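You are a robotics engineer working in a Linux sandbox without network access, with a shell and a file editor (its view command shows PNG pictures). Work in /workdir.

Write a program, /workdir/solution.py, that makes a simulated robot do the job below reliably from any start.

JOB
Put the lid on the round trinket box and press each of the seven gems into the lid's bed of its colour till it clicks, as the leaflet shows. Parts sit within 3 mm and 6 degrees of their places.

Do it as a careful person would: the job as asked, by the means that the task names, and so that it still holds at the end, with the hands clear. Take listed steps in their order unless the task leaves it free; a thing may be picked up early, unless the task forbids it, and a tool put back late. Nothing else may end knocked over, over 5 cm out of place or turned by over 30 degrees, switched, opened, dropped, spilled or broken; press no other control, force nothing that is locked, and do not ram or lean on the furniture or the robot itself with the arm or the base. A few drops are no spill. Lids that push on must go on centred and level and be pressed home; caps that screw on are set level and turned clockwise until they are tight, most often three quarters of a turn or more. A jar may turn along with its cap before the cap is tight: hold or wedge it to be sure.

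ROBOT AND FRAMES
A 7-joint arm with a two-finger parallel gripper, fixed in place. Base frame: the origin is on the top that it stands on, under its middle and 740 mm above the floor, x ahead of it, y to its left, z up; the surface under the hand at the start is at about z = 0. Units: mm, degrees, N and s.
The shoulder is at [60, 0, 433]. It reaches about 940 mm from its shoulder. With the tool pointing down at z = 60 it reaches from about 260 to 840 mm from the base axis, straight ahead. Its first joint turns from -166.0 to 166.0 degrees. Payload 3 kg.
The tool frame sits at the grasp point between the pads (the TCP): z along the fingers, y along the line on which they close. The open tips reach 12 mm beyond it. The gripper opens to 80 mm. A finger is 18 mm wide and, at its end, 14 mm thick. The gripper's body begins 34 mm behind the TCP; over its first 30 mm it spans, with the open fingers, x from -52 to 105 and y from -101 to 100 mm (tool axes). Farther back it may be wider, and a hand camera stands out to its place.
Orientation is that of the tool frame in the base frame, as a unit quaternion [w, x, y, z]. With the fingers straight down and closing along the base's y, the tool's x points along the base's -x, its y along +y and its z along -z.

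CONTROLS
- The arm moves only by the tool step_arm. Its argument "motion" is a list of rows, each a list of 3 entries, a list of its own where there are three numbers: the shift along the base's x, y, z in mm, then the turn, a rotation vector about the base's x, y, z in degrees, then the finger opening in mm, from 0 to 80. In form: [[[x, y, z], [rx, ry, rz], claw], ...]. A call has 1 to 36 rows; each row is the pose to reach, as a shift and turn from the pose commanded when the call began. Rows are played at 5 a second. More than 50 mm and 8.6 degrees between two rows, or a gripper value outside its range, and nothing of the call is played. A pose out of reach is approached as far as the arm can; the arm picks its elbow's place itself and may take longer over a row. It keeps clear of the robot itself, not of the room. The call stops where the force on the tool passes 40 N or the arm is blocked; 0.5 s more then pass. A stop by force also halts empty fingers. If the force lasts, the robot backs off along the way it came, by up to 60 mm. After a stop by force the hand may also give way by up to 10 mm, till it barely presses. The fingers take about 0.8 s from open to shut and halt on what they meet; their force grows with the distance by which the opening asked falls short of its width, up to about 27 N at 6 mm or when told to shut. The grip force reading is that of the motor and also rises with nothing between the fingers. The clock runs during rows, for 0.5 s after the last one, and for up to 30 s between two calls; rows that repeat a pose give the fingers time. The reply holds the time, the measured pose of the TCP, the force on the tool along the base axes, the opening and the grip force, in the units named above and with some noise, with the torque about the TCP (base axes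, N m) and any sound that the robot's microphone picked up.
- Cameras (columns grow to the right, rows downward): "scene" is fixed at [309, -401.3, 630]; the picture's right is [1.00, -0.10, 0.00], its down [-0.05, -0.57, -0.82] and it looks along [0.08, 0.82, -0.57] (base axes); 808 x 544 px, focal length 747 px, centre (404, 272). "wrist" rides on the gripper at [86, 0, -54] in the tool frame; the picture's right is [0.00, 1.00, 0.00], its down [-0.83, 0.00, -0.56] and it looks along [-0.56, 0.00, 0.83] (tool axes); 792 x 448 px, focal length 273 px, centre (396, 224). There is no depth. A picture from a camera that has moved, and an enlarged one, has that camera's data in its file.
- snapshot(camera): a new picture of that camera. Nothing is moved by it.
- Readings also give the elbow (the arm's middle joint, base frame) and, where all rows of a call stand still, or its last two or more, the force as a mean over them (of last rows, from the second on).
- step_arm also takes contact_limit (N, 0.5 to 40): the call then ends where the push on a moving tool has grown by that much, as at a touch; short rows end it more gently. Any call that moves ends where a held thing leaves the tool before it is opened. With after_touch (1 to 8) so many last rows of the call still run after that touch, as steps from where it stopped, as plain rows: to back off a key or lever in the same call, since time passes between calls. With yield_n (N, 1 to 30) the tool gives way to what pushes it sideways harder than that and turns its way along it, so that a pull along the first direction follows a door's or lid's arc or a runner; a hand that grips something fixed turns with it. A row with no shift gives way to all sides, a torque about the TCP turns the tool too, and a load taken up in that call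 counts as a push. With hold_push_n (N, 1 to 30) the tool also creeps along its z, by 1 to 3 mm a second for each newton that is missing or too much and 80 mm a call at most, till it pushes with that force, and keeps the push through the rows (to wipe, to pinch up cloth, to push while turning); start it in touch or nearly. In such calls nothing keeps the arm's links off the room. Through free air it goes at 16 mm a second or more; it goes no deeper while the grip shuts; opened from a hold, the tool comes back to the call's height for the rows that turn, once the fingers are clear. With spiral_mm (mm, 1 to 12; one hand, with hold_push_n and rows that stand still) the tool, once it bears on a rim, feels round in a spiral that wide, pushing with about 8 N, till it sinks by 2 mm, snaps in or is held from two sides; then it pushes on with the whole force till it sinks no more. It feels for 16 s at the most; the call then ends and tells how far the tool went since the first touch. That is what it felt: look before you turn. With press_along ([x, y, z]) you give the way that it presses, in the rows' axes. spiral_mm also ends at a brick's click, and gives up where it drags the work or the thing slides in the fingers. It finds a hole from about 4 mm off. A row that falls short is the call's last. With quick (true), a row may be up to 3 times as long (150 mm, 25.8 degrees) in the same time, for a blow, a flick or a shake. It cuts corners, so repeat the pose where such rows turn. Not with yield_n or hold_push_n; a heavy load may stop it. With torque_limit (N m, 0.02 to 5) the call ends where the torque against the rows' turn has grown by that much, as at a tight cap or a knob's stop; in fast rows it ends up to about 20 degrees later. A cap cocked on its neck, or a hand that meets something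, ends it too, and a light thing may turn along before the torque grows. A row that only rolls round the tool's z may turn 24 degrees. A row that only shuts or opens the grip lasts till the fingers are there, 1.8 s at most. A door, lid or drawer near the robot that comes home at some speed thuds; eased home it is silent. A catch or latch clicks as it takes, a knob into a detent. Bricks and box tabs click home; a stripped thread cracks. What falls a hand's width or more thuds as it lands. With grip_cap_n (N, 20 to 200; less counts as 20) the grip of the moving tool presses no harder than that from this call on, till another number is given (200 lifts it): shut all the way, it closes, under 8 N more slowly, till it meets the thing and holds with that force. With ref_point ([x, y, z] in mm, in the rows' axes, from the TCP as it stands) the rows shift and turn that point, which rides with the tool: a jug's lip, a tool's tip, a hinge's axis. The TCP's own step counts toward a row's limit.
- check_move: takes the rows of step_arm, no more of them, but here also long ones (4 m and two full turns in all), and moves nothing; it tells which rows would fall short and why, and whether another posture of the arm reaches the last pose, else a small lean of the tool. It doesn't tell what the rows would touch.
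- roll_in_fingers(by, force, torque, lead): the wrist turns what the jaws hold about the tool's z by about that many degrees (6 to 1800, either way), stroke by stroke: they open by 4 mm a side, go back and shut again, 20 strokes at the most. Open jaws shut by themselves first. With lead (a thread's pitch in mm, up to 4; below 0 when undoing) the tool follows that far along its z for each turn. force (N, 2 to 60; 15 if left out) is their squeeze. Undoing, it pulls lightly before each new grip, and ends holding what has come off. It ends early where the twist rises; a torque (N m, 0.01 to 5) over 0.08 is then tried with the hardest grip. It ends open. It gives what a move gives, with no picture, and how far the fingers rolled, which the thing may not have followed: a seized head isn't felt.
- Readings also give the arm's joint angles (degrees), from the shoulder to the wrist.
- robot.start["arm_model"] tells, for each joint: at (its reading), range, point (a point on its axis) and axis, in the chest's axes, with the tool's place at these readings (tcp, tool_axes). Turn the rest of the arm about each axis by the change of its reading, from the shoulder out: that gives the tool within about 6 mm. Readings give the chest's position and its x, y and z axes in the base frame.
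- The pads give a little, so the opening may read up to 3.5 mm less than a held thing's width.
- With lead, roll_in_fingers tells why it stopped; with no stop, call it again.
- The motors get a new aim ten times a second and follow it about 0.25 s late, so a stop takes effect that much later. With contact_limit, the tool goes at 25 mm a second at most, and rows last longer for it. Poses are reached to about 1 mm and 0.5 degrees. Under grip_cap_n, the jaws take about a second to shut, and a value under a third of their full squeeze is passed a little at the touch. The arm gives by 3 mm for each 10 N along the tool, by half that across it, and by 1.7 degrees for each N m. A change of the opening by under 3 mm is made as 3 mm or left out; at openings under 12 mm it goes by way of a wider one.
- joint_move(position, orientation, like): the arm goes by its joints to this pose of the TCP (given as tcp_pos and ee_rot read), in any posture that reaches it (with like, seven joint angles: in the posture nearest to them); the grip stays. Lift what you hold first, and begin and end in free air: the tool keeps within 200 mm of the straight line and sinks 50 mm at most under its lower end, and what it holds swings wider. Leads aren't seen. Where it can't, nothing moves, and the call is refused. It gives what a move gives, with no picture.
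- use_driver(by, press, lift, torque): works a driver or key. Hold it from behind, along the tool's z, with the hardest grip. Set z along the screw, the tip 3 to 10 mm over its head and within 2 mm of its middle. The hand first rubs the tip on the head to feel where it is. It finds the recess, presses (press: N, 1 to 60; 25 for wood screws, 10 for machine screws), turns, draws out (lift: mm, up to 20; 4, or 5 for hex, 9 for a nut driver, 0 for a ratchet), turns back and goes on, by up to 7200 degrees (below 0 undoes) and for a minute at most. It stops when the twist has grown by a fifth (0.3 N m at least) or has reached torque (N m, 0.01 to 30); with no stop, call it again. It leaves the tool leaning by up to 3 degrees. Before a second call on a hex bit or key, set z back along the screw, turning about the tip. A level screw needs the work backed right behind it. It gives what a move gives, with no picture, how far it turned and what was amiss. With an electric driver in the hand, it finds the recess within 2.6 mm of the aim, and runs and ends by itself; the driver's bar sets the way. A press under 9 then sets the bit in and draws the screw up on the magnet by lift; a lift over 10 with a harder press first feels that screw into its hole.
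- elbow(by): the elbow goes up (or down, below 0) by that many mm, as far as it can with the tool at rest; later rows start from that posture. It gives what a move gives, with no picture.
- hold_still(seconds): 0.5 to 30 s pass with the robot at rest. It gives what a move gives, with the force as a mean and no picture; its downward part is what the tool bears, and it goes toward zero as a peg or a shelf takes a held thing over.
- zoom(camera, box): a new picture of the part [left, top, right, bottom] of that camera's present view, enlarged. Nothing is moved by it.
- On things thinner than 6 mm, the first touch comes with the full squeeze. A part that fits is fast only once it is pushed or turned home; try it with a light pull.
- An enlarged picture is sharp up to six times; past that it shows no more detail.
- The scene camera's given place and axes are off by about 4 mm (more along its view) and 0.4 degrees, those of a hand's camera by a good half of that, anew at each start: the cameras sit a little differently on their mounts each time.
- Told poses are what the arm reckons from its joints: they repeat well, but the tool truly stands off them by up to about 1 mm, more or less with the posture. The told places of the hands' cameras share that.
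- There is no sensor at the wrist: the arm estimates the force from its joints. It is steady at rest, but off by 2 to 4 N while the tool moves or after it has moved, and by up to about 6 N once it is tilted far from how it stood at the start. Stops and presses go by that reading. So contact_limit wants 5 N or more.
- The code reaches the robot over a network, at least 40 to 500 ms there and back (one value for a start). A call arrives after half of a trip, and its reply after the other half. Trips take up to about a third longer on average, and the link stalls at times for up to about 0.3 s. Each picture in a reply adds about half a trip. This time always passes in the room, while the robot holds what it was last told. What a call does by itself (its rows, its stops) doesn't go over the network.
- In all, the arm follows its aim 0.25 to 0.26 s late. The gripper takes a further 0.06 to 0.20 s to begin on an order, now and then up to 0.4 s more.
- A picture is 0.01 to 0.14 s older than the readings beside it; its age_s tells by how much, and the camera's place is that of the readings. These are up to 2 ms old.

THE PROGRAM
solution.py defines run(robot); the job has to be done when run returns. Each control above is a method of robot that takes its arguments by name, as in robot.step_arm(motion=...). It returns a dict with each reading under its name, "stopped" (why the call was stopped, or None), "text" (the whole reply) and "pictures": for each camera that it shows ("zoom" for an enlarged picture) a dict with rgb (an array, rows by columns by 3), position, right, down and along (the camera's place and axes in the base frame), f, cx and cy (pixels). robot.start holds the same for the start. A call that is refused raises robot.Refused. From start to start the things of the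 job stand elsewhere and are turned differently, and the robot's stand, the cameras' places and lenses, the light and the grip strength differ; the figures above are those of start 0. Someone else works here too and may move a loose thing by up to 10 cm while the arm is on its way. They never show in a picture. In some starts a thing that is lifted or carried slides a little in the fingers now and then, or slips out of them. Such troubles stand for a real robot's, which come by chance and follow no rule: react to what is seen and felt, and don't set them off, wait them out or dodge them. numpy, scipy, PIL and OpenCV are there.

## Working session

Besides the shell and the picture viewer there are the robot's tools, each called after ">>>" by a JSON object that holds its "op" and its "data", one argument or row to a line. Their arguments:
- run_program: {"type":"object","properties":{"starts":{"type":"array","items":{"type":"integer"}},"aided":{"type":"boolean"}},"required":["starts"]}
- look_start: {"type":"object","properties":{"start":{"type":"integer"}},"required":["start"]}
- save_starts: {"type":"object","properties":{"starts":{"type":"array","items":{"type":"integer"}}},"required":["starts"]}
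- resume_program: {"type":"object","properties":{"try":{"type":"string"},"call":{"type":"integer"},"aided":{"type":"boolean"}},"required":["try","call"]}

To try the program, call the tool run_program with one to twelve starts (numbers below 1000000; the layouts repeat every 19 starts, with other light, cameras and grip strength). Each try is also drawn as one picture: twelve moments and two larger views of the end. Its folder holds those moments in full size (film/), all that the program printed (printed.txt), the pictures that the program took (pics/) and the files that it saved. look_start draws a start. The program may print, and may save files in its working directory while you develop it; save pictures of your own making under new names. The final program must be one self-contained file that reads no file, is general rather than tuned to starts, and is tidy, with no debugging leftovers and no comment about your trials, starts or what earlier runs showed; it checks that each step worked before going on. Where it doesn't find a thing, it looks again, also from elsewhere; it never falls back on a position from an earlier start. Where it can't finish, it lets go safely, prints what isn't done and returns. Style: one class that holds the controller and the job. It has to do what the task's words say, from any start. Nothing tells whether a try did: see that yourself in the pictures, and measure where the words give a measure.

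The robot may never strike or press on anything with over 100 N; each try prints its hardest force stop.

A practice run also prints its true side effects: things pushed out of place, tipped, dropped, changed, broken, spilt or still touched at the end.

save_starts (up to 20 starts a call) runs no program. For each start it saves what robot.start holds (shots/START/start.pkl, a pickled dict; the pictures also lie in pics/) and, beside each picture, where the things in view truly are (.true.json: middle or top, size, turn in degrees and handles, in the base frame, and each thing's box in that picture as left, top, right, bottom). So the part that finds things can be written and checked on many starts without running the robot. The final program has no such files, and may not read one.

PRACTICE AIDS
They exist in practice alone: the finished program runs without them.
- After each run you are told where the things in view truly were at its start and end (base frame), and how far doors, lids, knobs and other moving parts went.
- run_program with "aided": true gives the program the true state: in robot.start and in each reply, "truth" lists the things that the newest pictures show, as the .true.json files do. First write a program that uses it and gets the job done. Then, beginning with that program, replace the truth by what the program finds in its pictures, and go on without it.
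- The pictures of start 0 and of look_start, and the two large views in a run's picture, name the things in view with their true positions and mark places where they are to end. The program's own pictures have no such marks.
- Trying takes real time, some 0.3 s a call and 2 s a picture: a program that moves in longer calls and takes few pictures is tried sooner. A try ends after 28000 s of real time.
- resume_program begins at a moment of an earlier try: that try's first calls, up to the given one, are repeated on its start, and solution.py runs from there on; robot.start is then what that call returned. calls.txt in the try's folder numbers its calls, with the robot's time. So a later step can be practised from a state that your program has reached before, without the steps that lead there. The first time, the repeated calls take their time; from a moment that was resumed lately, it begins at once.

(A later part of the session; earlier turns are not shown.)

```bash
cd /workdir; cat dev/p1_motion.py
```

```text
class JewelBox:
    def __init__(self, robot):
        self.robot = robot
        self.opening = 80.0
        self.sounds = []
        self.take_reading(robot.start)
        self.lens = robot.start["pictures"]["wrist"]
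        self.told_mount = inverse(self.tool) @ self.told_camera(self.lens)
        self.mount_error = np.eye(4)
        self.cast = np.zeros(2)
        self.overviews = []
        self.box = self.lid = self.leaflet = self.row = None
        self.boards = []
        self.gems = {}
        self.guesses = {}
        self.unknown = []
        self.seated = []
        self.lid_pressed = False
        self.load = None
        self.failed_grasps = []
        self.doubted = None

    # ---------------------------------------------------------------- the arm

    def take_reading(self, reply):
        self.reading = reply
        w, x, y, z = reply["ee_rot"]
        self.tool = pose(reply["tcp_pos"], Rotation.from_quat([x, y, z, w]).as_matrix())
        self.sounds += [str(reply["heard"])] if reply.get("heard") else []
        return reply

    def play(self, poses, rest=1, **options):
        """Run through closely spaced poses; False if the arm stopped on the way."""
        start, poses = self.tool, list(poses)
        while poses:
            part, poses = poses[:21], poses[21:]
            rows = [[(p[:3, 3] - start[:3, 3]).tolist(), rotvec_of(p @ inverse(start)).tolist(), self.opening]
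                    for p in part + part[-1:] * (0 if poses else rest)]
            reply = self.take_reading(self.robot.step_arm(motion=rows, **options))
            if reply["stopped"] or "out of reach" in reply["text"]:
                if "as was asked" not in str(reply["stopped"]):
                    self.note('STOP', self.tool[:3, 3].round(), [l for l in reply["text"].split("\n") if "reach" in l or "stopped" in l])
                return False
            start = part[-1]
        return True

    def move(self, goal, step=20.0, rest=1, **options):
        """Go straight to a pose, so many mm a row."""
        shift, spin = goal[:3, 3] - self.tool[:3, 3], rotvec_of(goal @ inverse(self.tool))
        count = int(max(1, np.ceil(np.linalg.norm(shift) / step), np.ceil(np.linalg.norm(spin) / 6)))
        return self.play([nudged(self.tool, np.r_[shift, spin] * (i + 1) / count) for i in range(count)], rest, **options)

    def feel(self, goal, step=2.0):
        """Creep to a pose; True if something was touched on the way."""
        self.move(goal, step, 1, contact_limit=7)
        return bool(self.reading["stopped"])

    def push(self, force, **options):
        self.play([self.tool] * 8, 0, hold_push_n=force, **options)

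    def press(self, *forces):
        """Push ever harder, up to a click."""
        for force in forces:
            if not self.clicked():
                self.push(force)

    def clicked(self):
        return any("snap" in sound or "click" in sound for sound in self.sounds)

    def grip(self, opening):
        self.opening = float(opening)
        return self.play([self.tool] * 3, 0)

    def holding(self):
        return self.opening == 0 and self.reading["grip_width"] > 8

    @staticmethod
    def polar(frame):
        """Azimuth and radius about the shoulder, height, wrist twist and lean of tool poses."""
        offset = frame[..., :3, 3] - SHOULDER
        lean = swing(-UP, frame[..., :3, 2])
        upright = np.einsum("...ji,...j->...i", turn(lean), frame[..., :3, 0])
        azimuth = bearing(offset)
        return np.stack([azimuth, np.hypot(offset[..., 0], offset[..., 1]), frame[..., 2, 3],
                         wrap(bearing(upright) - azimuth - 225.0), lean[..., 0], lean[..., 1]], -1)

    def arc(self, start, goal, step):
        """Poses round the shoulder that never turn the wrist through its dead angle."""
        a, b = self.polar(start), self.polar(goal)
        d = b - a
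        length = np.linalg.norm([np.radians(d[0]) * max(a[1], b[1]), d[1], d[2]])
        count = int(max(1, np.ceil(length / step), np.ceil(np.linalg.norm([d[0] + d[3], d[4], d[5]]) / 7.0)))
        q = a + d * np.linspace(0, 1, count + 1)[1:, None]
        places = SHOULDER * [1, 1, 0] + heading(q[:, 0]) * q[:, 1:2] + UP * q[:, 2:3]
        return list(pose(places, turn(np.c_[q[:, 4:], np.zeros(count)]) @ tool_axes(q[:, 0] + q[:, 3] + 225.0)))

    def strain(self, frames):
        """How awkward tool poses are for the arm: 0 if easy, infinite if out of reach."""
        axis = frames[..., None, :3, 2]
        flange = frames[..., None, :3, 3] - TOOL_LENGTH * axis - SHOULDER
        ahead = unit(np.cross(axis, np.cross(UP, flange)))
        offsets = np.arange(-60.0, 61.0, 10.0)
        link = ahead * np.cos(np.radians(offsets))[:, None] + np.cross(ahead, axis) * np.sin(np.radians(offsets))[:, None]
        pin, wrist = np.cross(link, axis), flange - WRIST_LINK * link
        span, line, across = np.linalg.norm(wrist, axis=-1), unit(wrist), unit(np.cross(UP, wrist))
        down = np.cross(across, line)
        bend = np.arccos(np.clip((span ** 2 + FOREARM ** 2 - UPPER_ARM ** 2) / (2 * FOREARM * span), -1, 1)) + np.radians(FOREARM_KINK)
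        needed = -dot(line, pin) / np.tan(bend) / np.hypot(dot(down, pin), dot(across, pin))
        elbow = np.arcsin(np.clip(needed, -1, 1)) - np.arctan2(dot(down, pin), dot(across, pin))
        forearm = (np.cos(bend)[..., None] * line
                   + np.sin(bend)[..., None] * (np.cos(elbow)[..., None] * down + np.sin(elbow)[..., None] * across))
        nod = np.degrees(np.arctan2(dot(np.cross(forearm, axis), pin), dot(forearm, axis)))
        twist = self.polar(frames)[..., 3:4]
        roll = np.maximum(np.abs(twist), np.abs(twist - offsets))
        excess = np.maximum([(260 - span) / 52, (span - 660) / 46, (np.abs(np.degrees(elbow)) - 15) / 30, (-14 - nod) / 15,
                             (roll - 90) / 60, np.abs(needed) * 10 - 9 + 0 * span, np.abs(offsets) / 120 + 0 * span], 0)
        return np.where(excess.max(0) < 1, excess.sum(0), np.inf).min(-1)

    def eased(self, frame):
        """The pose, moved toward or away from the shoulder if the arm reaches it more easily there."""
        shifts = np.arange(-160.0, 161.0, 10.0)
        options = shifted(frame, np.outer(shifts, unit((frame[:3, 3] - SHOULDER) * [1, 1, 0])))
        return options[np.argmin(np.minimum(self.strain(options), 9) + np.abs(shifts) / 150)]

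    # ---------------------------------------------------------------- keeping clear of things

    def obstacles(self, ignore):
        """Points on all that is known to stand about, and the room to be left round each."""
        things = [(ROBOT_POINTS, 8.0)] + [(spot[None], 16.0) for spot in self.unknown]
        for name, frame, points, margin in (("box", self.box, BOX_POINTS, 1.0), ("lid", self.lid, LID_POINTS, 1.0),
                                            ("leaflet", self.leaflet, LEAFLET_POINTS, np.minimum(LEAFLET_POINTS[:, 2] / 16 - 1, 12))):
            if frame is not None and name not in ignore:
                things.append((apply(frame, points), margin))
        placed = {colour: self.lid @ BEDS[colour] for colour in self.seated}
        things += [(apply(frame, shape_of(colour)["skin"]), 0.5)
                   for colour, frame in {**self.gems, **placed}.items() if colour not in ignore]
        return np.vstack([p for p, _ in things]), np.concatenate([np.full(len(p), m) for p, m in things])

    def ground(self, points):
        """Height of the table, the board or the closed box under the points."""
        height = np.zeros(np.shape(points)[:-1])
        for board in self.boards:
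            local = (points - board[:3, 3]) @ board[:3, :3]
            height[np.all(np.abs(local[..., :2]) < BOARD[:2] + 2, -1)] = BOARD[2]
        if self.lid_is_on():
            height[np.linalg.norm((points - self.lid[:3, 3])[..., :2], axis=-1) < LID_RADIUS] = self.lid[2, 3]
        return height

    def clearance(self, frames, opening, ignore=()):
        """Room left round the hand, and what it carries, at each pose."""
        frames, boxes = np.asarray(frames), hand_boxes(opening)
        extra = np.where(np.arange(len(boxes)) < 4, 0.0, 2.0)
        if self.load is not None:
            boxes, extra = np.concatenate([boxes, [[self.load.min(0), self.load.max(0)]]]), np.r_[extra, 0.0]
        world = apply(frames, np.vstack([grid(*box.T) for box in boxes] + [grid([-9, 0, 9], [-opening / 2 - 7, opening / 2 + 7], [FINGERTIP])]))
        room = (world[..., 2] - self.ground(world) - np.r_[np.repeat(extra, 8), np.zeros(6)]).min(1)
        points, margins = self.obstacles(ignore)
        for first in range(0, len(frames), 32):
            part = slice(first, first + 32)
            for i, box in enumerate(boxes):
                corners = world[part, 8 * i:8 * i + 8].reshape(-1, 3)
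                near = np.all((points > corners.min(0) - 30) & (points < corners.max(0) + 30), 1)
                if near.any():
                    out = np.abs(apply(inverse(frames[part]), points[near]) - box.mean(0)) - (box[1] - box[0]) / 2
                    gap = np.linalg.norm(np.maximum(out, 0), axis=-1) + np.minimum(out.max(-1), 0)
                    room[part] = np.minimum(room[part], (gap - margins[near]).min(1) - extra[i])
        return room

    def route(self, goal):
        """A clear way to the goal: up, across and down. With a load it keeps as low as it can."""
        width = self.reading["grip_width"] if self.holding() else max(self.opening, self.reading["grip_width"])
        need = min(8.0, self.clearance([self.tool, goal], width).min() - 0.5)
        lowest = max(self.tool[2, 3], goal[2, 3])
        far = np.linalg.norm((goal - self.tool)[:2, 3]) > 60
        for height in np.arange(max(lowest, 110) if far and not self.holding() else lowest, max(lowest, 420) + 1, 12):
            lifted = [self.eased(shifted(p, UP * (height - p[2, 3]))) for p in (self.tool, goal) if height > p[2, 3] + 1]
            stops = [self.tool] + lifted + [goal]
            legs = list(zip(stops, stops[1:]))
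            if self.clearance([p for a, b in legs for p in self.arc(a, b, 8.0)], width).min() >= need:
                return [p for a, b in legs for p in self.arc(a, b, 22.0 if self.holding() else 40.0)]
        return None

    def raise_elbow(self):
        for _ in range(4):
            swing_before = abs(self.reading["joint angles"][2])
            if swing_before > 30:
                self.take_reading(self.robot.elbow(by=200))
            if abs(self.reading["joint angles"][2]) > swing_before - 5:
                return

    def untwist(self):
        """Bring a wrist that has flipped over back to its usual posture, high up and away from the leaflet."""
        self.move(self.eased(shifted(self.tool, UP * max(0, 220 - self.tool[2, 3]))))
        azimuth = bearing(self.tool[:3, 3] - SHOULDER)
        if self.leaflet is not None:
            azimuth += 15 * np.sign(wrap(azimuth - bearing(self.leaflet[:3, 3] - SHOULDER)))
        orientation = np.roll(Rotation.from_matrix(tool_axes(azimuth + 225.0)).as_quat(), 1)
        place = SHOULDER * [1, 1, 0] + 460 * heading(azimuth) + 380 * UP
        try:
            self.take_reading(self.robot.joint_move(position=place.tolist(), orientation=orientation.tolist(),
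                                                    like=[float(azimuth), 0, 0, 125, 0, 55, -45]))
        except self.robot.Refused as refusal:
            print("The wrist could not be turned back:", refusal)

    def travel(self, goal):
        """Go to a pose in free air; False if there is no way or the arm did not get there."""
        if abs(self.reading["joint angles"][4]) > 110 and self.tool[2, 3] > 60:
            self.untwist()
        way = self.route(goal)
        if way is None:
            return False
        self.play(way, 2)
        if not self.holding() and goal[2, 3] > 60:
            self.raise_elbow()
        return gap_between(self.tool, goal) < 4 and np.linalg.norm(rotvec_of(goal @ inverse(self.tool))) < 2

    # ---------------------------------------------------------------- taking pictures

    @staticmethod
    def told_camera(picture):
        axes = np.array([picture["right"], picture["down"], picture["along"]], float).T
        return pose(picture["position"], Rotation.from_matrix(axes).as_matrix())

    def view_of(self, picture, at_load=False):
        """A hand camera picture with its place, and the bodies that block its view."""
        told = self.told_camera(picture)
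        tool = told @ inverse(self.told_mount)
        half = self.reading["grip_width"] / 2
        fingers = [apply(tool, (grid(*(box + [[-1.5, 0.5, 0], [1.5, 2, 1]]).T) + [0, half, 0]) * [1, side, 1])
                   for box in FINGER_BOXES for side in (1, -1)]
        load = [apply(tool, self.load + 2 * unit(self.load - self.load.mean(0)))] if self.load is not None and not at_load else []
        return {"rgb": np.asarray(picture["rgb"]), "f": picture["f"], "centre": np.array([picture["cx"], picture["cy"]]) - 0.5,
                "told": told, "camera": told @ self.mount_error, "tool": tool, "blockers": fingers + load}

    def hand_pixels(self, tools, points):
        """Where points would lie in the hand camera's plain picture."""
        local = apply(inverse(tools @ self.told_mount @ self.mount_error), points)
        return local[..., :2] / np.maximum(local[..., 2:], 1) * self.lens["f"] + [self.lens["cx"], self.lens["cy"]]

    def close_up(self, points, at_load=False):
        """An enlarged hand camera picture that holds the points."""
        size = np.array(self.lens["rgb"].shape[1::-1])
        pixels = self.hand_pixels(self.tool, points)
        half = size / 2 * np.clip((np.ptp(pixels, axis=0) / size).max(), 1 / 6, 1)
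        middle = np.clip((pixels.min(0) + pixels.max(0)) / 2, half, size - half)
        box = np.round(np.r_[middle - half, middle + half]).astype(int).tolist()
        return self.view_of(self.robot.zoom(camera="wrist", box=box)["pictures"]["zoom"], at_load)

    @staticmethod
    def around(target, radius):
        return target + np.vstack([ring(radius, 0, 8), np.outer([1, -1], UP) * min(radius, 22)])

    def look(self, target, radius, side, elevation, distance):
        """A close-up of the place round the target, from about the given side (0 is beyond it); or None."""
        q = grid([0, 20, -20, 40, -40, 65, -65], [0, 12, 24], [0, 25, -25, 50, -50], [0, 15, -12, 30], [1, 1.3])
        azimuth = bearing(target - SHOULDER) + side + q[:, 0]
        rise = np.radians(np.minimum(elevation + q[:, 1], 80))[:, None]
        eyes = target + distance * q[:, 4:] * (heading(azimuth) * np.cos(rise) + UP * np.sin(rise))
        axes = tool_axes(azimuth + q[:, 2], q[:, 3])
        tools = pose(eyes - axes @ self.told_mount[:3, 3], axes)
        pixels = self.hand_pixels(tools, self.around(target, radius))
        height, width = self.lens["rgb"].shape[:2]
        aside = np.abs(pixels[..., 0] - width / 2)
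        seen = ((aside < width / 2 - 10) & (pixels[..., 1] > 8) & (pixels[..., 1] < height - 20)
                & ((pixels[..., 1] < 0.65 * height) | (aside < 0.12 * width))).all(1)
        cost = np.abs(q[:, :4]) @ [1, 1.5, 0.3, 0.6] + 60 * q[:, 4] + 60 * self.strain(tools)
        order = [i for i in np.argsort(cost) if seen[i] and cost[i] < np.inf and self.in_sight(eyes[i], target)]
        self.opening = 0.0 if self.holding() else 80.0
        clear = (tools[i] for i in order if self.clearance(tools[i:i + 1], 80)[0] > 12)
        for tool in itertools.islice(clear, 3):
            if self.travel(tool):
                return self.close_up(self.around(target, radius))
        return None

    def in_sight(self, eye, target):
        """False if the box stands between the eye and a target beside it."""
        if self.box is None or target[2] > BOX_HEIGHT - 10:
            return True
        ray = np.linspace(target, eye, 60) - self.box[:3, 3]
        return not np.any((np.hypot(ray[:, 0], ray[:, 1]) < LID_RADIUS + 8) & (ray[:, 2] < LID_SEATED + 5) & (ray[:, 2] > 15))

    def looks(self, target, radius, distance, stations):
        """Close-ups from several (side, elevation) stations, the nearest end first."""
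        here = wrap(self.polar(self.tool)[3] + 225.0 - 180.0) + 180.0
        stations = sorted(stations, reverse=bool(here > 225 or here < 45))
        views = [self.look(target, radius, side, elevation, distance) for side, elevation in stations]
        return [view for view in views if view is not None]
```

```bash
cd /workdir; cat dev/p2_vision.py dev/p3_find.py
```

```text
    # ---------------------------------------------------------------- reading pictures

    @staticmethod
    def pixels(view, points):
        local = (points - view["camera"][:3, 3]) @ view["camera"][:3, :3]
        return local[..., :2] / np.maximum(local[..., 2:], 1.0) * view["f"] + view["centre"]

    @staticmethod
    def rays(view, pixels):
        local = np.c_[(pixels - view["centre"]) / view["f"], np.ones(len(pixels))]
        return unit(local @ view["camera"][:3, :3].T)

    def sample(self, view, image, points):
        """The image's values at rows of points; NaN outside it."""
        return cv2.remap(image, self.pixels(view, points).astype(np.float32), None, cv2.INTER_LINEAR, borderValue=[np.nan] * 4)

    def covered(self, view, bodies):
        """The pixels that convex bodies, each given by its corners, take up."""
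        mask = np.zeros(view["rgb"].shape[:2], np.uint8)
        for corners in bodies:
            outline = np.clip(np.round(self.pixels(view, corners)), -20000, 20000).astype(np.int32)
            cv2.fillConvexPoly(mask, cv2.convexHull(outline), 1)
        return mask > 0

    def tones(self, view):
        """Log brightness and the two colour ratios of each pixel; NaN where the view is blocked."""
        if "tones" not in view:
            logs = np.log(cv2.GaussianBlur(view["rgb"].astype(np.float32), (0, 0), 1.0) + 4)
            tones = np.dstack([logs[..., 1] - np.median(logs[..., 1]), -np.diff(logs, axis=2) - self.cast])
            tones[self.covered(view, view["blockers"])] = np.nan
            view["tones"] = tones.astype(np.float32)
        return view["tones"]

    def balance_white(self, views):
        """Find the camera's colour cast from the two commonest colours, wood and grey."""
        self.cast = np.zeros(2)
        colours = np.vstack([self.tones(dict(view))[::2, ::2, 1:].reshape(-1, 2) for view in views])
        counts = np.histogram2d(*colours[np.isfinite(colours[:, 0])].T, 120, [[-0.405, 0.795]] * 2)[0]
        counts = cv2.GaussianBlur(counts, (0, 0), 1.5)
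        casts = grid(*[np.arange(-25, 26)] * 2).astype(int)
        grey, wood = (counts[tuple((casts + 40 + np.round(100 * colour).astype(int)).T)] for colour in (0 * WOOD, WOOD))
        self.cast = casts[np.argmax(wood * np.sqrt(grey))] / 100

    def likeness(self, view, kind):
        """How well each pixel suits a kind of surface, from 0 to 1."""
        if kind not in view:
            tones = self.tones(view)
            light, colour = tones[..., 0], tones[..., 1:]
            strength = np.linalg.norm(colour, axis=2)
            warmth = colour @ WOOD / (WOOD @ WOOD)
            off = np.linalg.norm(colour - np.clip(warmth, 0, 1.55)[..., None] * WOOD, axis=2)
            if kind == "vivid":
                marks = [(off - 0.08) / 0.14]
            elif kind == "tinted":
                marks = [(strength - 0.3) / 0.24]
            elif kind == "wood":
                marks = [(warmth - 0.5) / 0.25, (0.2 - off) / 0.1]
            elif kind == "grey":
                marks = [(0.22 - strength) / 0.12, (0.45 - light) / 0.25]
            elif kind == "white":
                marks = [(0.3 - strength) / 0.12, (light + 0.1) / 0.3]
            elif kind == "paper":
                marks = [(0.3 - strength) / 0.12, (light + 0.9) / 0.4, np.maximum((warmth - 0.05) / 0.1, (light + 0.25) / 0.15)]
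            else:
                marks = [(off - 0.08) / 0.14, (22 - np.abs(wrap(bearing(colour) - HUES[kind]))) / 10]
            view[kind] = np.clip(np.min(marks, 0), 0, 1).astype(np.float32)
        return view[kind]

    def resemblance(self, name, frames, views):
        """How much the views look like the thing at each of the poses, from 0 to 1."""
        score = np.zeros(len(frames))
        for (kind, points, weight), first in itertools.product(LOOKS[name], range(0, len(frames), 30000)):
            spots = apply(frames[first:first + 30000], points)
            marks = np.array([self.sample(view, self.likeness(view, kind), spots) for view in views])
            score[first:first + 30000] += weight * (np.nansum(marks, (0, 2)) + 0.1) / (np.isfinite(marks).sum((0, 2)) + 0.5)
        return score

    def search(self, name, views, middle, radius, step, yaws, avoid=()):
        """The level pose near the middle at which a thing shows best, and how well it shows."""
        places = grid(*[np.arange(-radius, radius + 1, step)] * 2, [0])
        places = middle + places[np.linalg.norm(places, axis=1) <= radius]
        for spot in avoid:
            places = places[np.linalg.norm((places - spot)[:, :2], axis=1) > 150]
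        frames = pose(places[:, None], turn(np.outer(yaws, UP))).reshape(-1, 4, 4)
        best = frames[self.resemblance(name, frames, views).argmax()]
        return self.polish(name, views, best, [2 * step, 2 * step, 0, 0, 0, 2 * np.ptp(yaws[:2])])

    def polish(self, name, views, frame, spread):
        """Move a pose to where the thing shows best; spread is how far it may be off along and about its axes."""
        nudges = np.random.default_rng(0).uniform(-1, 1, (6 ** np.count_nonzero(spread) + 800, 6)) * spread
        for size in (1.0, 0.65, 0.65, 0.3, 0.2):
            score = self.resemblance(name, frame @ pose(size * nudges[:, :3], turn(size * nudges[:, 3:])), views)
            weight = np.exp((score - score.max()) / 0.015)
            step = weight @ nudges / weight.sum() * size
            frame = frame @ pose(step[:3], turn(step[3:]))
        return frame, score.max()

    def find_edges(self, view, points, across, span, brightness):
        """How far across each model edge the picture's edge lies, and how clear it is."""
        offsets = np.linspace(-span, span, 29)
        pixel = np.linalg.norm(points - view["camera"][:3, 3], axis=1)[:, None] / view["f"]
        before, after = (self.sample(view, view["tones"], points[:, None] + (offsets + side * pixel)[..., None] * across[:, None])
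                         for side in (-1.5, 1.5))
        contrast = np.linalg.norm((after - before) * [brightness, 1, 1], axis=2)
        seen = np.isfinite(contrast).all(1)
        contrast = np.nan_to_num(contrast)
        best = np.argmax(contrast * (1 - 0.5 * (offsets / span) ** 2), 1)
        near = (np.abs(np.arange(29) - best[:, None]) <= 2) * contrast ** 4 + 1e-12
        clearness = np.clip((contrast[np.arange(len(best)), best] - 0.03) / 0.07, 0, 1)
        return np.where(seen, near @ offsets / near.sum(1), np.nan), clearness

    def fit(self, edges, start, views, reach, freedom, axes=None, brightness=0.35, calibrate=False):
        """Pull a model's edges onto those in the views; gives its pose and the share that match.

        freedom tells how far the pose may be off, along and about the axes (by default the model's).
        Each camera may be off a little, too. With calibrate, the camera's mount is corrected.
        """
        axes, frame = start if axes is None else axes, start
        slack = np.r_[freedom[:3], np.radians(freedom[3:]), np.repeat([2.5, 0.005] if calibrate else [1e-4, 1e-6], 3),
                      np.full(3 * len(views), 0.4 if len(views) > 1 else 1e-4)]
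        state = np.zeros(len(slack))
        for span in np.r_[reach, np.geomspace(reach, 0.7, 6), 0.7]:
            mount = pose(state[6:9], turn(np.degrees(state[9:12])))
            table = []
            for i, view in enumerate(views):
                camera = shifted(view["camera"] @ mount, state[12 + 3 * i:15 + 3 * i])
                points, tangents = edges(apply(inverse(frame), camera[:3, 3]))
                points = apply(frame, points)
                across = unit(np.cross(points - camera[:3, 3], tangents @ frame[:3, :3].T))
                rows = np.zeros((len(points), len(state)))
                for column, sign, owner in ((0, 1, axes), (6, -1, camera), (9 + 3 * i + 3, -1, np.eye(4))):
                    rows[:, column:column + 3] = sign * across @ owner[:3, :3]
                    if column < 12:
                        rows[:, column + 3:column + 6] = sign * np.cross(points - owner[:3, 3], across) @ owner[:3, :3]
                found = self.find_edges(dict(view, tones=self.tones(view), camera=camera), points, across, span, brightness)
                table.append(np.c_[rows, found[0], found[1]][np.isfinite(found[0])])
            rows, gaps, clearness = (lambda t: (t[:, :-2], t[:, -2], t[:, -1]))(np.vstack(table))
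            if len(gaps) < 20:
                return start, 0.0
            step = np.zeros(len(state))
            for scale in span * np.array([1, 0.5, 0.25, 0.25]):
                trust = 4.0 * clearness / (1 + ((gaps - rows @ step) / scale) ** 2) ** 2
                step = np.linalg.solve(rows.T @ (rows * trust[:, None]) + np.diag(slack ** -2.0),
                                       rows.T @ (gaps * trust) - state / slack ** 2)
            state += step
            frame = axes @ pose(state[:3], turn(np.degrees(state[3:6]))) @ inverse(axes) @ start
        share = np.mean(clearness * (np.abs(gaps - rows @ step) < 0.3))
        if calibrate and share > 0.8:
            self.mount_error = self.mount_error @ pose(state[6:9], turn(np.degrees(state[9:12])))
        return frame, share

    # ---------------------------------------------------------------- gems in pictures

    def gem_pixels(self, view, floors=False):
        """Pixels that may belong to a loose gem; with floors, those that suit the bed behind them count too."""
        on_lid = self.covered(view, [apply(self.lid, ring(LID_RADIUS - 1.5, 0, 36))])
        mask = np.where(on_lid, self.likeness(view, "tinted"), self.likeness(view, "vivid")) > 0.5
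        hue = bearing(np.nan_to_num(self.tones(view)[..., 1:]))
        for colour, bed in BEDS.items():
            full = colour in self.seated
            body = np.vstack([at_height(shape_of(colour)["outline"](1.5), z) for z in (0, GEM_HEIGHT if full else BED_DEPTH)])
            if full or not floors:
                mask &= ~(self.covered(view, [apply(self.lid @ bed, body)]) & (full | (np.abs(wrap(hue - HUES[colour])) < 32)))
        return mask.astype(np.uint8)

    def gem_spots(self, views, middle, radius):
        """Places near the middle at which two views show something small and vivid."""
        count = int(radius) + 1
        cells = (middle * [1, 1, 0] + grid(*[np.linspace(-radius, radius, count)] * 2, [0])).reshape(count, count, 3)
        cells[..., 2] = self.ground(cells) + 9
        maps = []
        for view in views:
            patches = (self.sample(view, self.gem_pixels(view).astype(np.float32), cells) > 0.5).astype(np.uint8)
            _, labels, stats, _ = cv2.connectedComponentsWithStats(patches)
            maps.append(cv2.GaussianBlur((patches * (stats[labels, cv2.CC_STAT_AREA] < 600)).astype(np.float32), (0, 0), 2.5))
        maps = np.sort(maps, axis=0)
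        score = np.where(maps[-2] > 0.25, maps.mean(0), 0)
        sheet = apply(inverse(self.leaflet), cells)
        score[(np.abs(sheet[..., 0]) < 215) & (sheet[..., 1] > 0)] = 0
        spots = []
        while score.max() > 0 and len(spots) < 14:
            spots.append(cells[np.unravel_index(score.argmax(), score.shape)])
            score[np.linalg.norm((cells - spots[-1])[..., :2], axis=2) < 19] = 0
        return spots

    def tangent_planes(self, views, place, floors):
        """Planes through each camera that touch the vivid patch at the place: normals and offsets."""
        normals, offsets = [], []
        for view in views:
            scale = view["f"] / np.linalg.norm(place - view["camera"][:3, 3])
            brush = cv2.getStructuringElement(cv2.MORPH_ELLIPSE, (int(0.5 * scale) * 2 + 1,) * 2)
            mask = cv2.morphologyEx(self.gem_pixels(view, floors), cv2.MORPH_CLOSE, brush)
            labels = cv2.connectedComponents(cv2.morphologyEx(mask, cv2.MORPH_OPEN, brush))[1]
            rows, columns = np.nonzero(labels)
            apart = np.linalg.norm(np.c_[columns, rows] - self.pixels(view, place), axis=1) / scale
            votes = np.bincount(labels[rows, columns], apart < 10, minlength=1)
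            if votes.max() < 25 * scale ** 2:
                continue
            patch = np.c_[columns, rows][(labels[rows, columns] == votes.argmax()) & (apart < 24)]
            rays = self.rays(view, cv2.convexHull(patch.astype(np.float32))[:, 0])
            middle = unit(rays.mean(0))
            sides = ring(1, 0, 24) @ turn(swing(UP, middle)).T
            planes = unit(sides - middle * (sides @ rays.T / (rays @ middle)).max(1, keepdims=True))
            normals.append(planes), offsets.append(planes @ view["camera"][:3, 3])
        return (np.vstack(normals), np.concatenate(offsets)) if len(normals) > 1 else None

    @staticmethod
    def fill_planes(shape, rotations, normals, offsets):
        """The places at which a gem, turned each way, best touches the planes, and its misfit there."""
        ways = (normals @ rotations).astype(np.float32).reshape(-1, 3)
        extent = np.full(len(ways), -np.inf, np.float32)
        for corner in np.vstack([shape["setting"], shape["stone"]]).astype(np.float32):
            np.maximum(extent, ways @ corner, out=extent)
        room = offsets - extent.reshape(len(rotations), -1)
        trust = np.ones_like(room)
        for _ in range(4):
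            normal = (trust @ (normals[:, :, None] * normals[:, None]).reshape(-1, 9)).reshape(-1, 3, 3)
            places = np.linalg.solve(normal + 1e-9 * np.eye(3), ((trust * room) @ normals)[..., None])[..., 0]
            misfit = 1 + ((room - places @ normals.T) / 0.8) ** 2
            trust = 1 / misfit
        return places, np.log(misfit).mean(1)

    def stone_colour(self, shape, frame, views):
        """The colour that a gem's stone shows (None if too little of it is in sight), and the share that does so."""
        hull = ConvexHull(shape["stone"])
        corners = shape["stone"][hull.simplices]
        spots = (np.array([[2, 1, 1], [1, 2, 1], [1, 1, 2]]) / 4) @ corners
        areas = np.linalg.norm(np.cross(corners[:, 1] - corners[:, 0], corners[:, 2] - corners[:, 0]), axis=1)
        votes, total = np.zeros(len(HUES)), 1e-6
        for view in views:
            eye = apply(inverse(frame), view["camera"][:3, 3])
            facing = np.maximum((unit(eye - spots[:, 0]) * hull.equations[:, :3]).sum(1), 0) * areas
            facing[hull.equations[:, 2] < -0.9] = 0
            if eye[2] < GIRDLE:
                facing[flat_hull(shape["setting"], eye)[1](corners.mean(1))] = 0
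            colour = self.sample(view, self.tones(view), apply(frame, spots))[..., 1:]
            weight = facing[:, None] * (np.linalg.norm(colour, axis=2) > 0.35)
            nearest = np.abs(wrap(np.nan_to_num(bearing(colour))[..., None] - list(HUES.values()))).argmin(2)
            votes += np.bincount(nearest.ravel(), weight.ravel(), len(HUES))
            total += weight.sum()
        return (list(HUES)[votes.argmax()], votes.max() / total) if total > 150 else (None, 1.0)

    def gem_guesses(self, views, planes, shape, tries, margin):
        """Fits of a shape from the attitudes that suit the planes best, as (score, colour, pose, share)."""
        rotations = ATTITUDES[::36] if shape is ROUND else ATTITUDES
        places, misfit = self.fill_planes(shape, rotations, *planes)
        limit = misfit.min() + margin
        for _ in range(tries):
            best = misfit.argmin()
            if misfit[best] > limit:
                break
            misfit[(rotations * rotations[best]).sum((1, 2)) > 2.75] = np.inf
            frame, share = self.fit(partial(gem_edges, shape), pose(places[best], rotations[best]), views, 1.8, [3, 3, 3, 15, 15, 15])
            colour, purity = self.stone_colour(shape, frame, views)
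            if shape is ROUND and colour in ("red", None):
                colour = "pink"
            loose = self.fill_planes(shape, frame[None, :3, :3], *planes)[1][0]
            skin = apply(frame, shape["skin"])
            ground = self.ground(skin)
            afloat = (skin[:, 2] - ground).min() - 0.6
            length = np.mean([len(gem_edges(shape, apply(inverse(frame), view["camera"][:3, 3]))[0]) for view in views])
            score = (1.5 * share - 0.5) * length / 200 - 0.5 * min(loose, 0.6) + 0.2 * purity - 0.3 * (shape_of(colour) is not shape)
            if (skin[:, 2] - ground).max() > 9:
                sunk = -afloat - (BED_DEPTH if ground.any() else 0)
                yield score - 0.2 * np.clip(max(afloat, sunk) - 1, 0, 2), colour, frame, share

    def recognise_gem(self, views, place):
        """The colour and pose of the gem near the place, however it lies, and how sure that is, from 0 to 1."""
        by_lid = np.linalg.norm((place - self.lid[:3, 3])[:2]) < LID_RADIUS + 10
        outlines = [self.tangent_planes(views, place, floors) for floors in ((False, True) if by_lid else (False,))]
        found = [(-np.inf, None, None, 0.0)]
        for tries, margin in ((4, 0.2), (16, 1.0)):
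            if max(found, key=lambda guess: guess[0])[3] < 0.65:
                found += [guess for planes in outlines if planes is not None for shape in (DROP, ROUND)
                          for guess in self.gem_guesses(views, planes, shape, tries, margin)]
        _, colour, frame, share = max(found, key=lambda guess: guess[0])
        self.note('recognised', frame is not None and desc(colour, frame), round(share, 2), len(found), len(views), place.round(), 'purity', frame is not None and round(self.stone_colour(shape_of(colour), frame, views)[1], 2))
        return colour, frame, share
```

```bash
cd /workdir; cat dev/p4_survey.py dev/p5_lid.py
```

```text
    # ---------------------------------------------------------------- finding the things

    def read_overviews(self, pictures, middle):
        """Find the box, the lid, the boards and the leaflet in pictures from high up; False if one does not show."""
        self.balance_white([self.view_of(picture) for picture in pictures])
        views = [self.view_of(picture) for picture in pictures]
        box, box_score = self.search("box", views, middle, 330, 5, [0])
        lid, lid_score = self.search("lid", views, box[:3, 3] + UP * (BOARD[2] + LID_HEIGHT), 350, 7, np.arange(0, 360, 12))
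        boards = []
        for _ in range(2):
            boards.append(self.search("board", views, box[:3, 3], 330, 7, np.arange(0, 180, 5), [board[:3, 3] for board, _ in boards]))
        boards.sort(key=lambda found: -np.linalg.norm((found[0] - lid)[:2, 3]))
        self.note('overview', round(box_score, 2), round(lid_score, 2), [round(b[1], 2) for b in boards], self.cast)
        if min(box_score, lid_score, boards[0][1]) < 0.65:
            return False
        grey = apply(boards[0][0], grid(*[np.linspace(-70, 70, 15)] * 2, [BOARD[2]]))[None]
        self.cast += np.nanmedian([self.sample(view, self.tones(view), grey)[0, :, 1:] for view in views], (0, 1))
        self.overviews = [self.view_of(picture) for picture in pictures]
        leaflet, _ = self.search("leaflet", self.overviews, box[:3, 3], 300, 12, np.arange(0, 360, 4))
        leaflet, leaflet_score = self.polish("leaflet", self.overviews, leaflet, [80, 5, 0, 0, 0, 2])
        self.note('leaflet', round(leaflet_score, 2), leaflet[:2, 3].round(), round(bearing(leaflet[:3, 0])), self.cast.round(2))
        if leaflet_score < 0.65:
            return False
        self.box, self.lid, self.leaflet = box, lid, leaflet
        self.boards = [board for board, score in boards if score > 0.6]
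        square = bearing(self.boards[0][:3, 0])
        self.row = level_pose(*self.boards[0][:3, 3], square + 90 * np.round(wrap(bearing(leaflet[:3, 0]) - square) / 90))
        return True

    def find_workplace(self):
        """Look down from high up on the place that the scene camera faces, then on places round about."""
        scene = self.told_camera(self.robot.start["pictures"]["scene"])
        middle = scene[:3, 3] - scene[:3, 2] * scene[2, 3] / scene[2, 2]
        azimuth, radius = bearing(middle - SHOULDER), np.clip(np.linalg.norm((middle - SHOULDER)[:2]), 400, 600)
        self.move(shifted(self.tool, UP * max(0, 400 - self.tool[2, 3])), 40)
        for swing_by, further in ((0, 0), (0, -60), (25, 0), (-25, 0), (55, 0), (-55, 0)):
            middle = SHOULDER * [1, 1, 0] + heading(azimuth + swing_by) * (radius + further)
            pictures = []
            for side in (270, 100):
                self.travel(pose(middle + UP * 420, tool_axes(azimuth + swing_by + side, 15)))
                pictures.append(self.robot.snapshot(camera="wrist")["pictures"]["wrist"])
            if self.read_overviews(pictures, middle):
                return True
        return False

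    def locate_box(self):
        """Measure the open box from all round, which also tells how the camera sits on the hand."""
        for attempt in range(4):
            if attempt:
                views = self.looks(self.box[:3, 3] + UP * BOX_HEIGHT, 170, 370, [(110, 70), (270, 70)])
                self.box = self.search("box", views, self.box[:3, 3], 160, 4, [0])[0] if views else self.box
            views = self.looks(self.box[:3, 3] + UP * BOX_HEIGHT, 72, 230, [(110, 62), (190, 62), (270, 62), (340, 62)])
            if len(views) > 2:
                box, _ = self.search("box", views, self.box[:3, 3], 12, 2, [0])
                box, share = self.fit(box_edges, box, views, 3.0, [10, 10, 0.3, 0.1, 0.1, 0.1], calibrate=True)
                if share > 0.8:
                    self.box = box
                    return True
        return False

    def lid_edges(self, eye):
        return lid_edges(eye, self.seated)

    def lid_is_on(self):
        return self.lid is not None and abs(self.lid[2, 3] - LID_SEATED) < 2.0 and angle_between(self.lid[:3, 2], UP) < 2.0

    def locate_lid(self):
        """Measure the lid from all round, however it lies; look for it from higher up if it has moved."""
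        last = self.lid
        for middle in [None, last[:3, 3], self.box[:3, 3]] + list(apply(self.row, [(-390, -10, 0), (-200, -170, 0), (0, -100, 0)])):
            if middle is not None:
                views = self.looks(middle, 170, 370, [(110, 70), (270, 70)])
                found = [self.search("lid", views, middle * [1, 1, 0] + UP * z, 160, 6, np.arange(0, 360, 10))
                         for z in (LID_HEIGHT + 3, 42, LID_SEATED + 3) if views]
                self.lid = max(found + [(last, 0.45)], key=lambda f: f[1])[0]
            views = self.looks(self.lid[:3, 3], 72, 230, [(110, 62), (290, 62)] + [(200, 62)] * (middle is not None))
            for spread in (None, [8, 8, 8, 6, 6, 8], [20, 20, 25, 35, 35, 15]) if views else ():
                guess = self.polish("lid", views, self.lid, spread)[0] if spread else self.lid
                lid, share = max((self.fit(self.lid_edges, guess, views, reach, [10, 10, 10, 6, 6, 10], brightness=0.1)
                                  for reach in (2.5, 5)), key=lambda f: f[1])
                self.note('locate_lid', spread, round(share, 2), guess[:3, 3].round(1), lid[:3, 3].round(1), round(angle_between(lid[:3, 2], UP), 1))
                if share > 0.55:
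                    self.lid = lid
                    self.box = pose(lid[:3, 3] * [1, 1, 0]) if self.lid_is_on() else self.box
                    return True
        self.lid = last
        return False

    def middle_of(self, colour):
        return apply(self.gems[colour], shape_of(colour)["middle"])

    def missing(self):
        return [colour for colour in ORDER if colour not in self.gems and colour not in self.seated]

    def examine(self, places):
        """Look closely at the gems at the places; one whose stone is hidden is taken for a missing one."""
        self.unknown, hidden = list(places), []
        while self.unknown and len(self.missing()) > len(hidden):
            views = self.looks(self.unknown[0], 25, 160, [(115, 56), (225, 40), (335, 56)])
            colour, frame, share = self.recognise_gem(views, self.unknown.pop(0))
            if share > 0.55 and colour is None:
                hidden.append(frame)
            elif share > 0.55 and colour not in self.seated:
                self.gems[colour] = frame
                self.guesses.pop(colour, None)
            elif share > 0.3:
                self.guesses[colour] = frame
        self.gems.update(zip([colour for colour in self.missing() if shape_of(colour) is DROP], hidden))
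        self.unknown = []

    def survey(self, middle, radius):
        """Bring the list of loose gems up to date for the part of the table round the middle."""
        views = self.looks(middle, radius, 2.2 * radius, [(110, 68), (190, 72), (280, 68)])
        if len(views) < 2:
            return
        for i, board in enumerate(self.boards):
            if np.linalg.norm((board[:3, 3] - middle)[:2]) < radius - 100:
                better, score = self.search("board", views, board[:3, 3], 8, 2, bearing(board[:3, 0]) + np.arange(-3, 4))
                self.boards[i] = better if score > 0.7 else board
        spots = self.gem_spots(views, middle, radius + 30)
        for colour in list(self.gems):
            place = self.middle_of(colour)
            rest = [spot for spot in spots if np.linalg.norm((spot - place)[:2]) > 11]
            if len(rest) == len(spots) and np.linalg.norm((place - middle)[:2]) < radius:
                del self.gems[colour]
            spots = rest
        beds = [apply(self.lid @ BEDS[colour], shape_of(colour)["middle"] + 3 * UP) for colour in self.missing()]
        self.examine(spots + [bed for bed in beds if np.linalg.norm((bed - middle)[:2]) < radius - 40])

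    # ---------------------------------------------------------------- taking and letting go

    def pick_up(self, grasp):
        """Lower the open fingers to the grasp and shut them; False if they met something on the way, or nothing there."""
        if self.feel(grasp, 3.0) and gap_between(self.tool, grasp) > 2.5:
            return False
        if not self.grip(0):
            self.grip(0)
        return self.holding()

    def setbacks(self, grasps):
        """How often grasps like each of these have failed."""
        return sum((np.linalg.norm((grasps - failed)[:, :3, 3], axis=1) < 12)
                   & (np.linalg.norm(rotvec_of(grasps @ inverse(failed)), axis=1) < 18) for failed in self.failed_grasps)

    def holds_width(self, width):
        return self.holding() and abs(self.reading["grip_width"] + PAD_GIVE - width) < 2.5

    def let_go(self, spread=9.0):
        """Stop pushing, open the fingers and draw them back."""
        push = self.reading.get("mean force", self.reading["force"])[2]
        if push > 8:
            self.move(shifted(self.tool, UP * 0.3 * (push - 5)))
        if self.opening == 0:
            self.grip(min(80.0, max(self.reading["grip_width"] + spread, 24.0)))
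        self.load = None
        self.move(shifted(self.tool, 10 * UP - 22 * self.tool[:3, 2]), 10.0)

    def accept(self, frame, share):
        """Trust a pose that a picture bears out, or one that was doubted before and then measured anew."""
        trusted = share > 0.55 or self.doubted is not None and gap_between(frame, self.doubted) < 1.5
        self.doubted = None if trusted else frame
        return trusted

    # ---------------------------------------------------------------- the lid

    def confirm_lid(self, freedom):
        """Check in one picture that the lid is where it is thought to be, and correct its pose."""
        view = self.close_up(self.around(self.lid[:3, 3], 70))
        lid, share = self.fit(self.lid_edges, self.lid, [view], 2.5, freedom, brightness=0.1)
        self.note('confirm_lid', round(share, 2), (inverse(self.lid) @ lid)[:3, 3].round(1), rotvec_of(inverse(self.lid) @ lid).round(1))
        if share > 0.55:
            self.lid = lid
        return self.accept(self.lid, share)

    def lid_place(self):
        """Where the lid belongs: on the box, with the red bed toward the leaflet."""
        return level_pose(*self.box[:2, 3], LID_SEATED, bearing(self.row[:3, 0]))

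    def take_lid(self):
        """Take the lid by its knob; gives its pose in the tool frame, or None."""
        holds = np.array([h["tool"] for h in LID_HOLDS])
        grasps, ends = self.lid @ holds, self.lid_place() @ holds
        room = np.minimum(self.clearance(grasps, 56, ["lid"]), self.clearance(shifted(grasps, UP * 50), 56, ["lid"]))
        outward = unit((self.lid[:3, 3] - SHOULDER) * [1, 1, 0])
        aside = outward * max(0.0, 300 - (self.lid[:3, 3] - SHOULDER) @ outward)
        cost = (np.minimum(self.strain(shifted(grasps, aside)), 20) + np.minimum(self.strain(ends), 3)
                + 0.2 * np.maximum(12 - room, 0) + [h["cost"] for h in LID_HOLDS] + self.setbacks(grasps))
        best = np.argmin(np.where(room > 0, cost, np.inf))
        self.opening = 56.0
        self.note('take_lid', best, room[best], cost[best])
        if self.travel(shifted(grasps[best] @ pose(-75 * UP), 1.3 * aside)) and self.move(grasps[best] @ pose(-24 * UP), 15.0, 2):
            if not self.confirm_lid([3, 3, 0.3, 0.5, 0.5, 4]):
                return None
            if self.pick_up(self.lid @ holds[best]) and self.holds_width(2 * KNOB_RADIUS):
                return inverse(self.tool) @ self.lid
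        self.failed_grasps.append(grasps[best])
        return None

    def lift_lid(self, held):
        """Raise the lid till it clears the box, moving toward the box if it starts far from it."""
        lid = self.tool @ held
        way = (self.box - lid)[:3, 3] * [1, 1, 0]
        self.move(shifted(self.tool, UP * 6), 3.0, 0)
        self.move(shifted(self.tool, unit(way) * np.clip(np.linalg.norm(way) - 145, 0, 60) + UP * max(0, LID_SEATED + 16 - lid[2, 3])), 12.0)

    def lay_lid(self, held):
        """Carry the lid over the box, measure both, lower it and press it home; False if that was not possible."""
        over = shifted(self.lid_place(), UP * 22) @ inverse(held)
        self.play(self.arc(self.tool, over @ pose([-35, 0, 0]), 20.0), 2)
        if not self.holding():
            return False
        rim = self.close_up(self.around(self.box[:3, 3] + UP * BOX_HEIGHT, 80))
        box, share = self.fit(box_edges, self.box, [rim], 3.0, [1.5, 1.5, 0.1, 0.1, 0.1, 0.1])
        self.note('box', round(share, 2), (box - self.box)[:3, 3].round(1))
        self.lid, self.load = self.tool @ held, None
        if share < 0.6 or not self.confirm_lid([1.5, 1.5, 1.5, 2, 2, 3]):
            return False
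        self.box = box if gap_between(box, self.box) > 1.5 else self.box
        home = self.lid_place() @ inverse(self.lid) @ self.tool
        self.move(shifted(home, UP * 14), 10.0, 3)
        self.feel(shifted(home, -UP * 6), 1.5)
        self.note('lid touch', (self.tool - home)[:3, 3].round(1))
        if self.holding() and self.tool[2, 3] > home[2, 3] + 3:
            self.push(15, spiral_mm=6)
        if not self.holding() or abs(self.tool[2, 3] - home[2, 3]) > 3.5:
            return False
        self.push(12)
        self.push(22)
        return True

    def lay_lid_aside(self, held):
        """Lay the lid flat on the bare table."""
        self.lid, self.load = None, apply(held, LID_BODY)
        self.lift_lid(held)
        for spot in self.free_spots()[:40:4]:
            ends = pose(spot + UP * LID_HEIGHT, turn(np.outer(np.arange(0, 360, 10), UP))) @ inverse(held)
            end = ends[np.argmin(self.strain(ends) + angle_between(ends[:, :3, 0], self.tool[:3, 0]) / 200)]
            if not self.holding() or self.travel(shifted(end, UP * (LID_SEATED + 5))):
                break
        if self.holding():
            self.feel(shifted(self.tool, -UP * ((self.tool @ held)[2, 3] - LID_HEIGHT + 4)), 4.0)

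    def close_box(self):
        """Get the lid onto the box, wherever either has got to; True once it is seen to be on."""
        for _ in range(8):
            if not self.locate_lid():
                return False
            self.note('lid at', self.lid[:3, 3].round(1), rotvec_of(self.lid).round(1))
            if self.lid_is_on() and self.lid_pressed:
                return True
            held, in_doubt = self.take_lid(), False
            if held is not None:
                self.load = apply(held, LID_BODY)
                self.lift_lid(held)
                self.lid_pressed = self.holding() and angle_between(held[:3, 2], -UP) < 6 and self.lay_lid(held)
                in_doubt = self.holding() and not self.lid_pressed
                if in_doubt:
                    self.lay_lid_aside(held)
                lid = self.tool @ held
                self.lid = self.lid_place() if self.lid_pressed else level_pose(*lid[:2, 3], min(lid[2, 3], 45), bearing(lid[:3, 0]))
            self.let_go(28.0)
            if in_doubt:
                self.locate_box()
        return False

    def square_lid(self):
        """Turn the lid on the box till it faces as in the leaflet."""
        for _ in range(2):
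            if abs(rotvec_of(self.lid_place() @ inverse(self.lid))[2]) < 2.5:
                return
            held = self.take_lid()
            if held is not None:
                self.move(self.lid @ pose(rotation=turn(UP * rotvec_of(self.lid_place() @ inverse(self.lid)))) @ held, rest=3)
            self.let_go(28.0)
            self.close_box()
```

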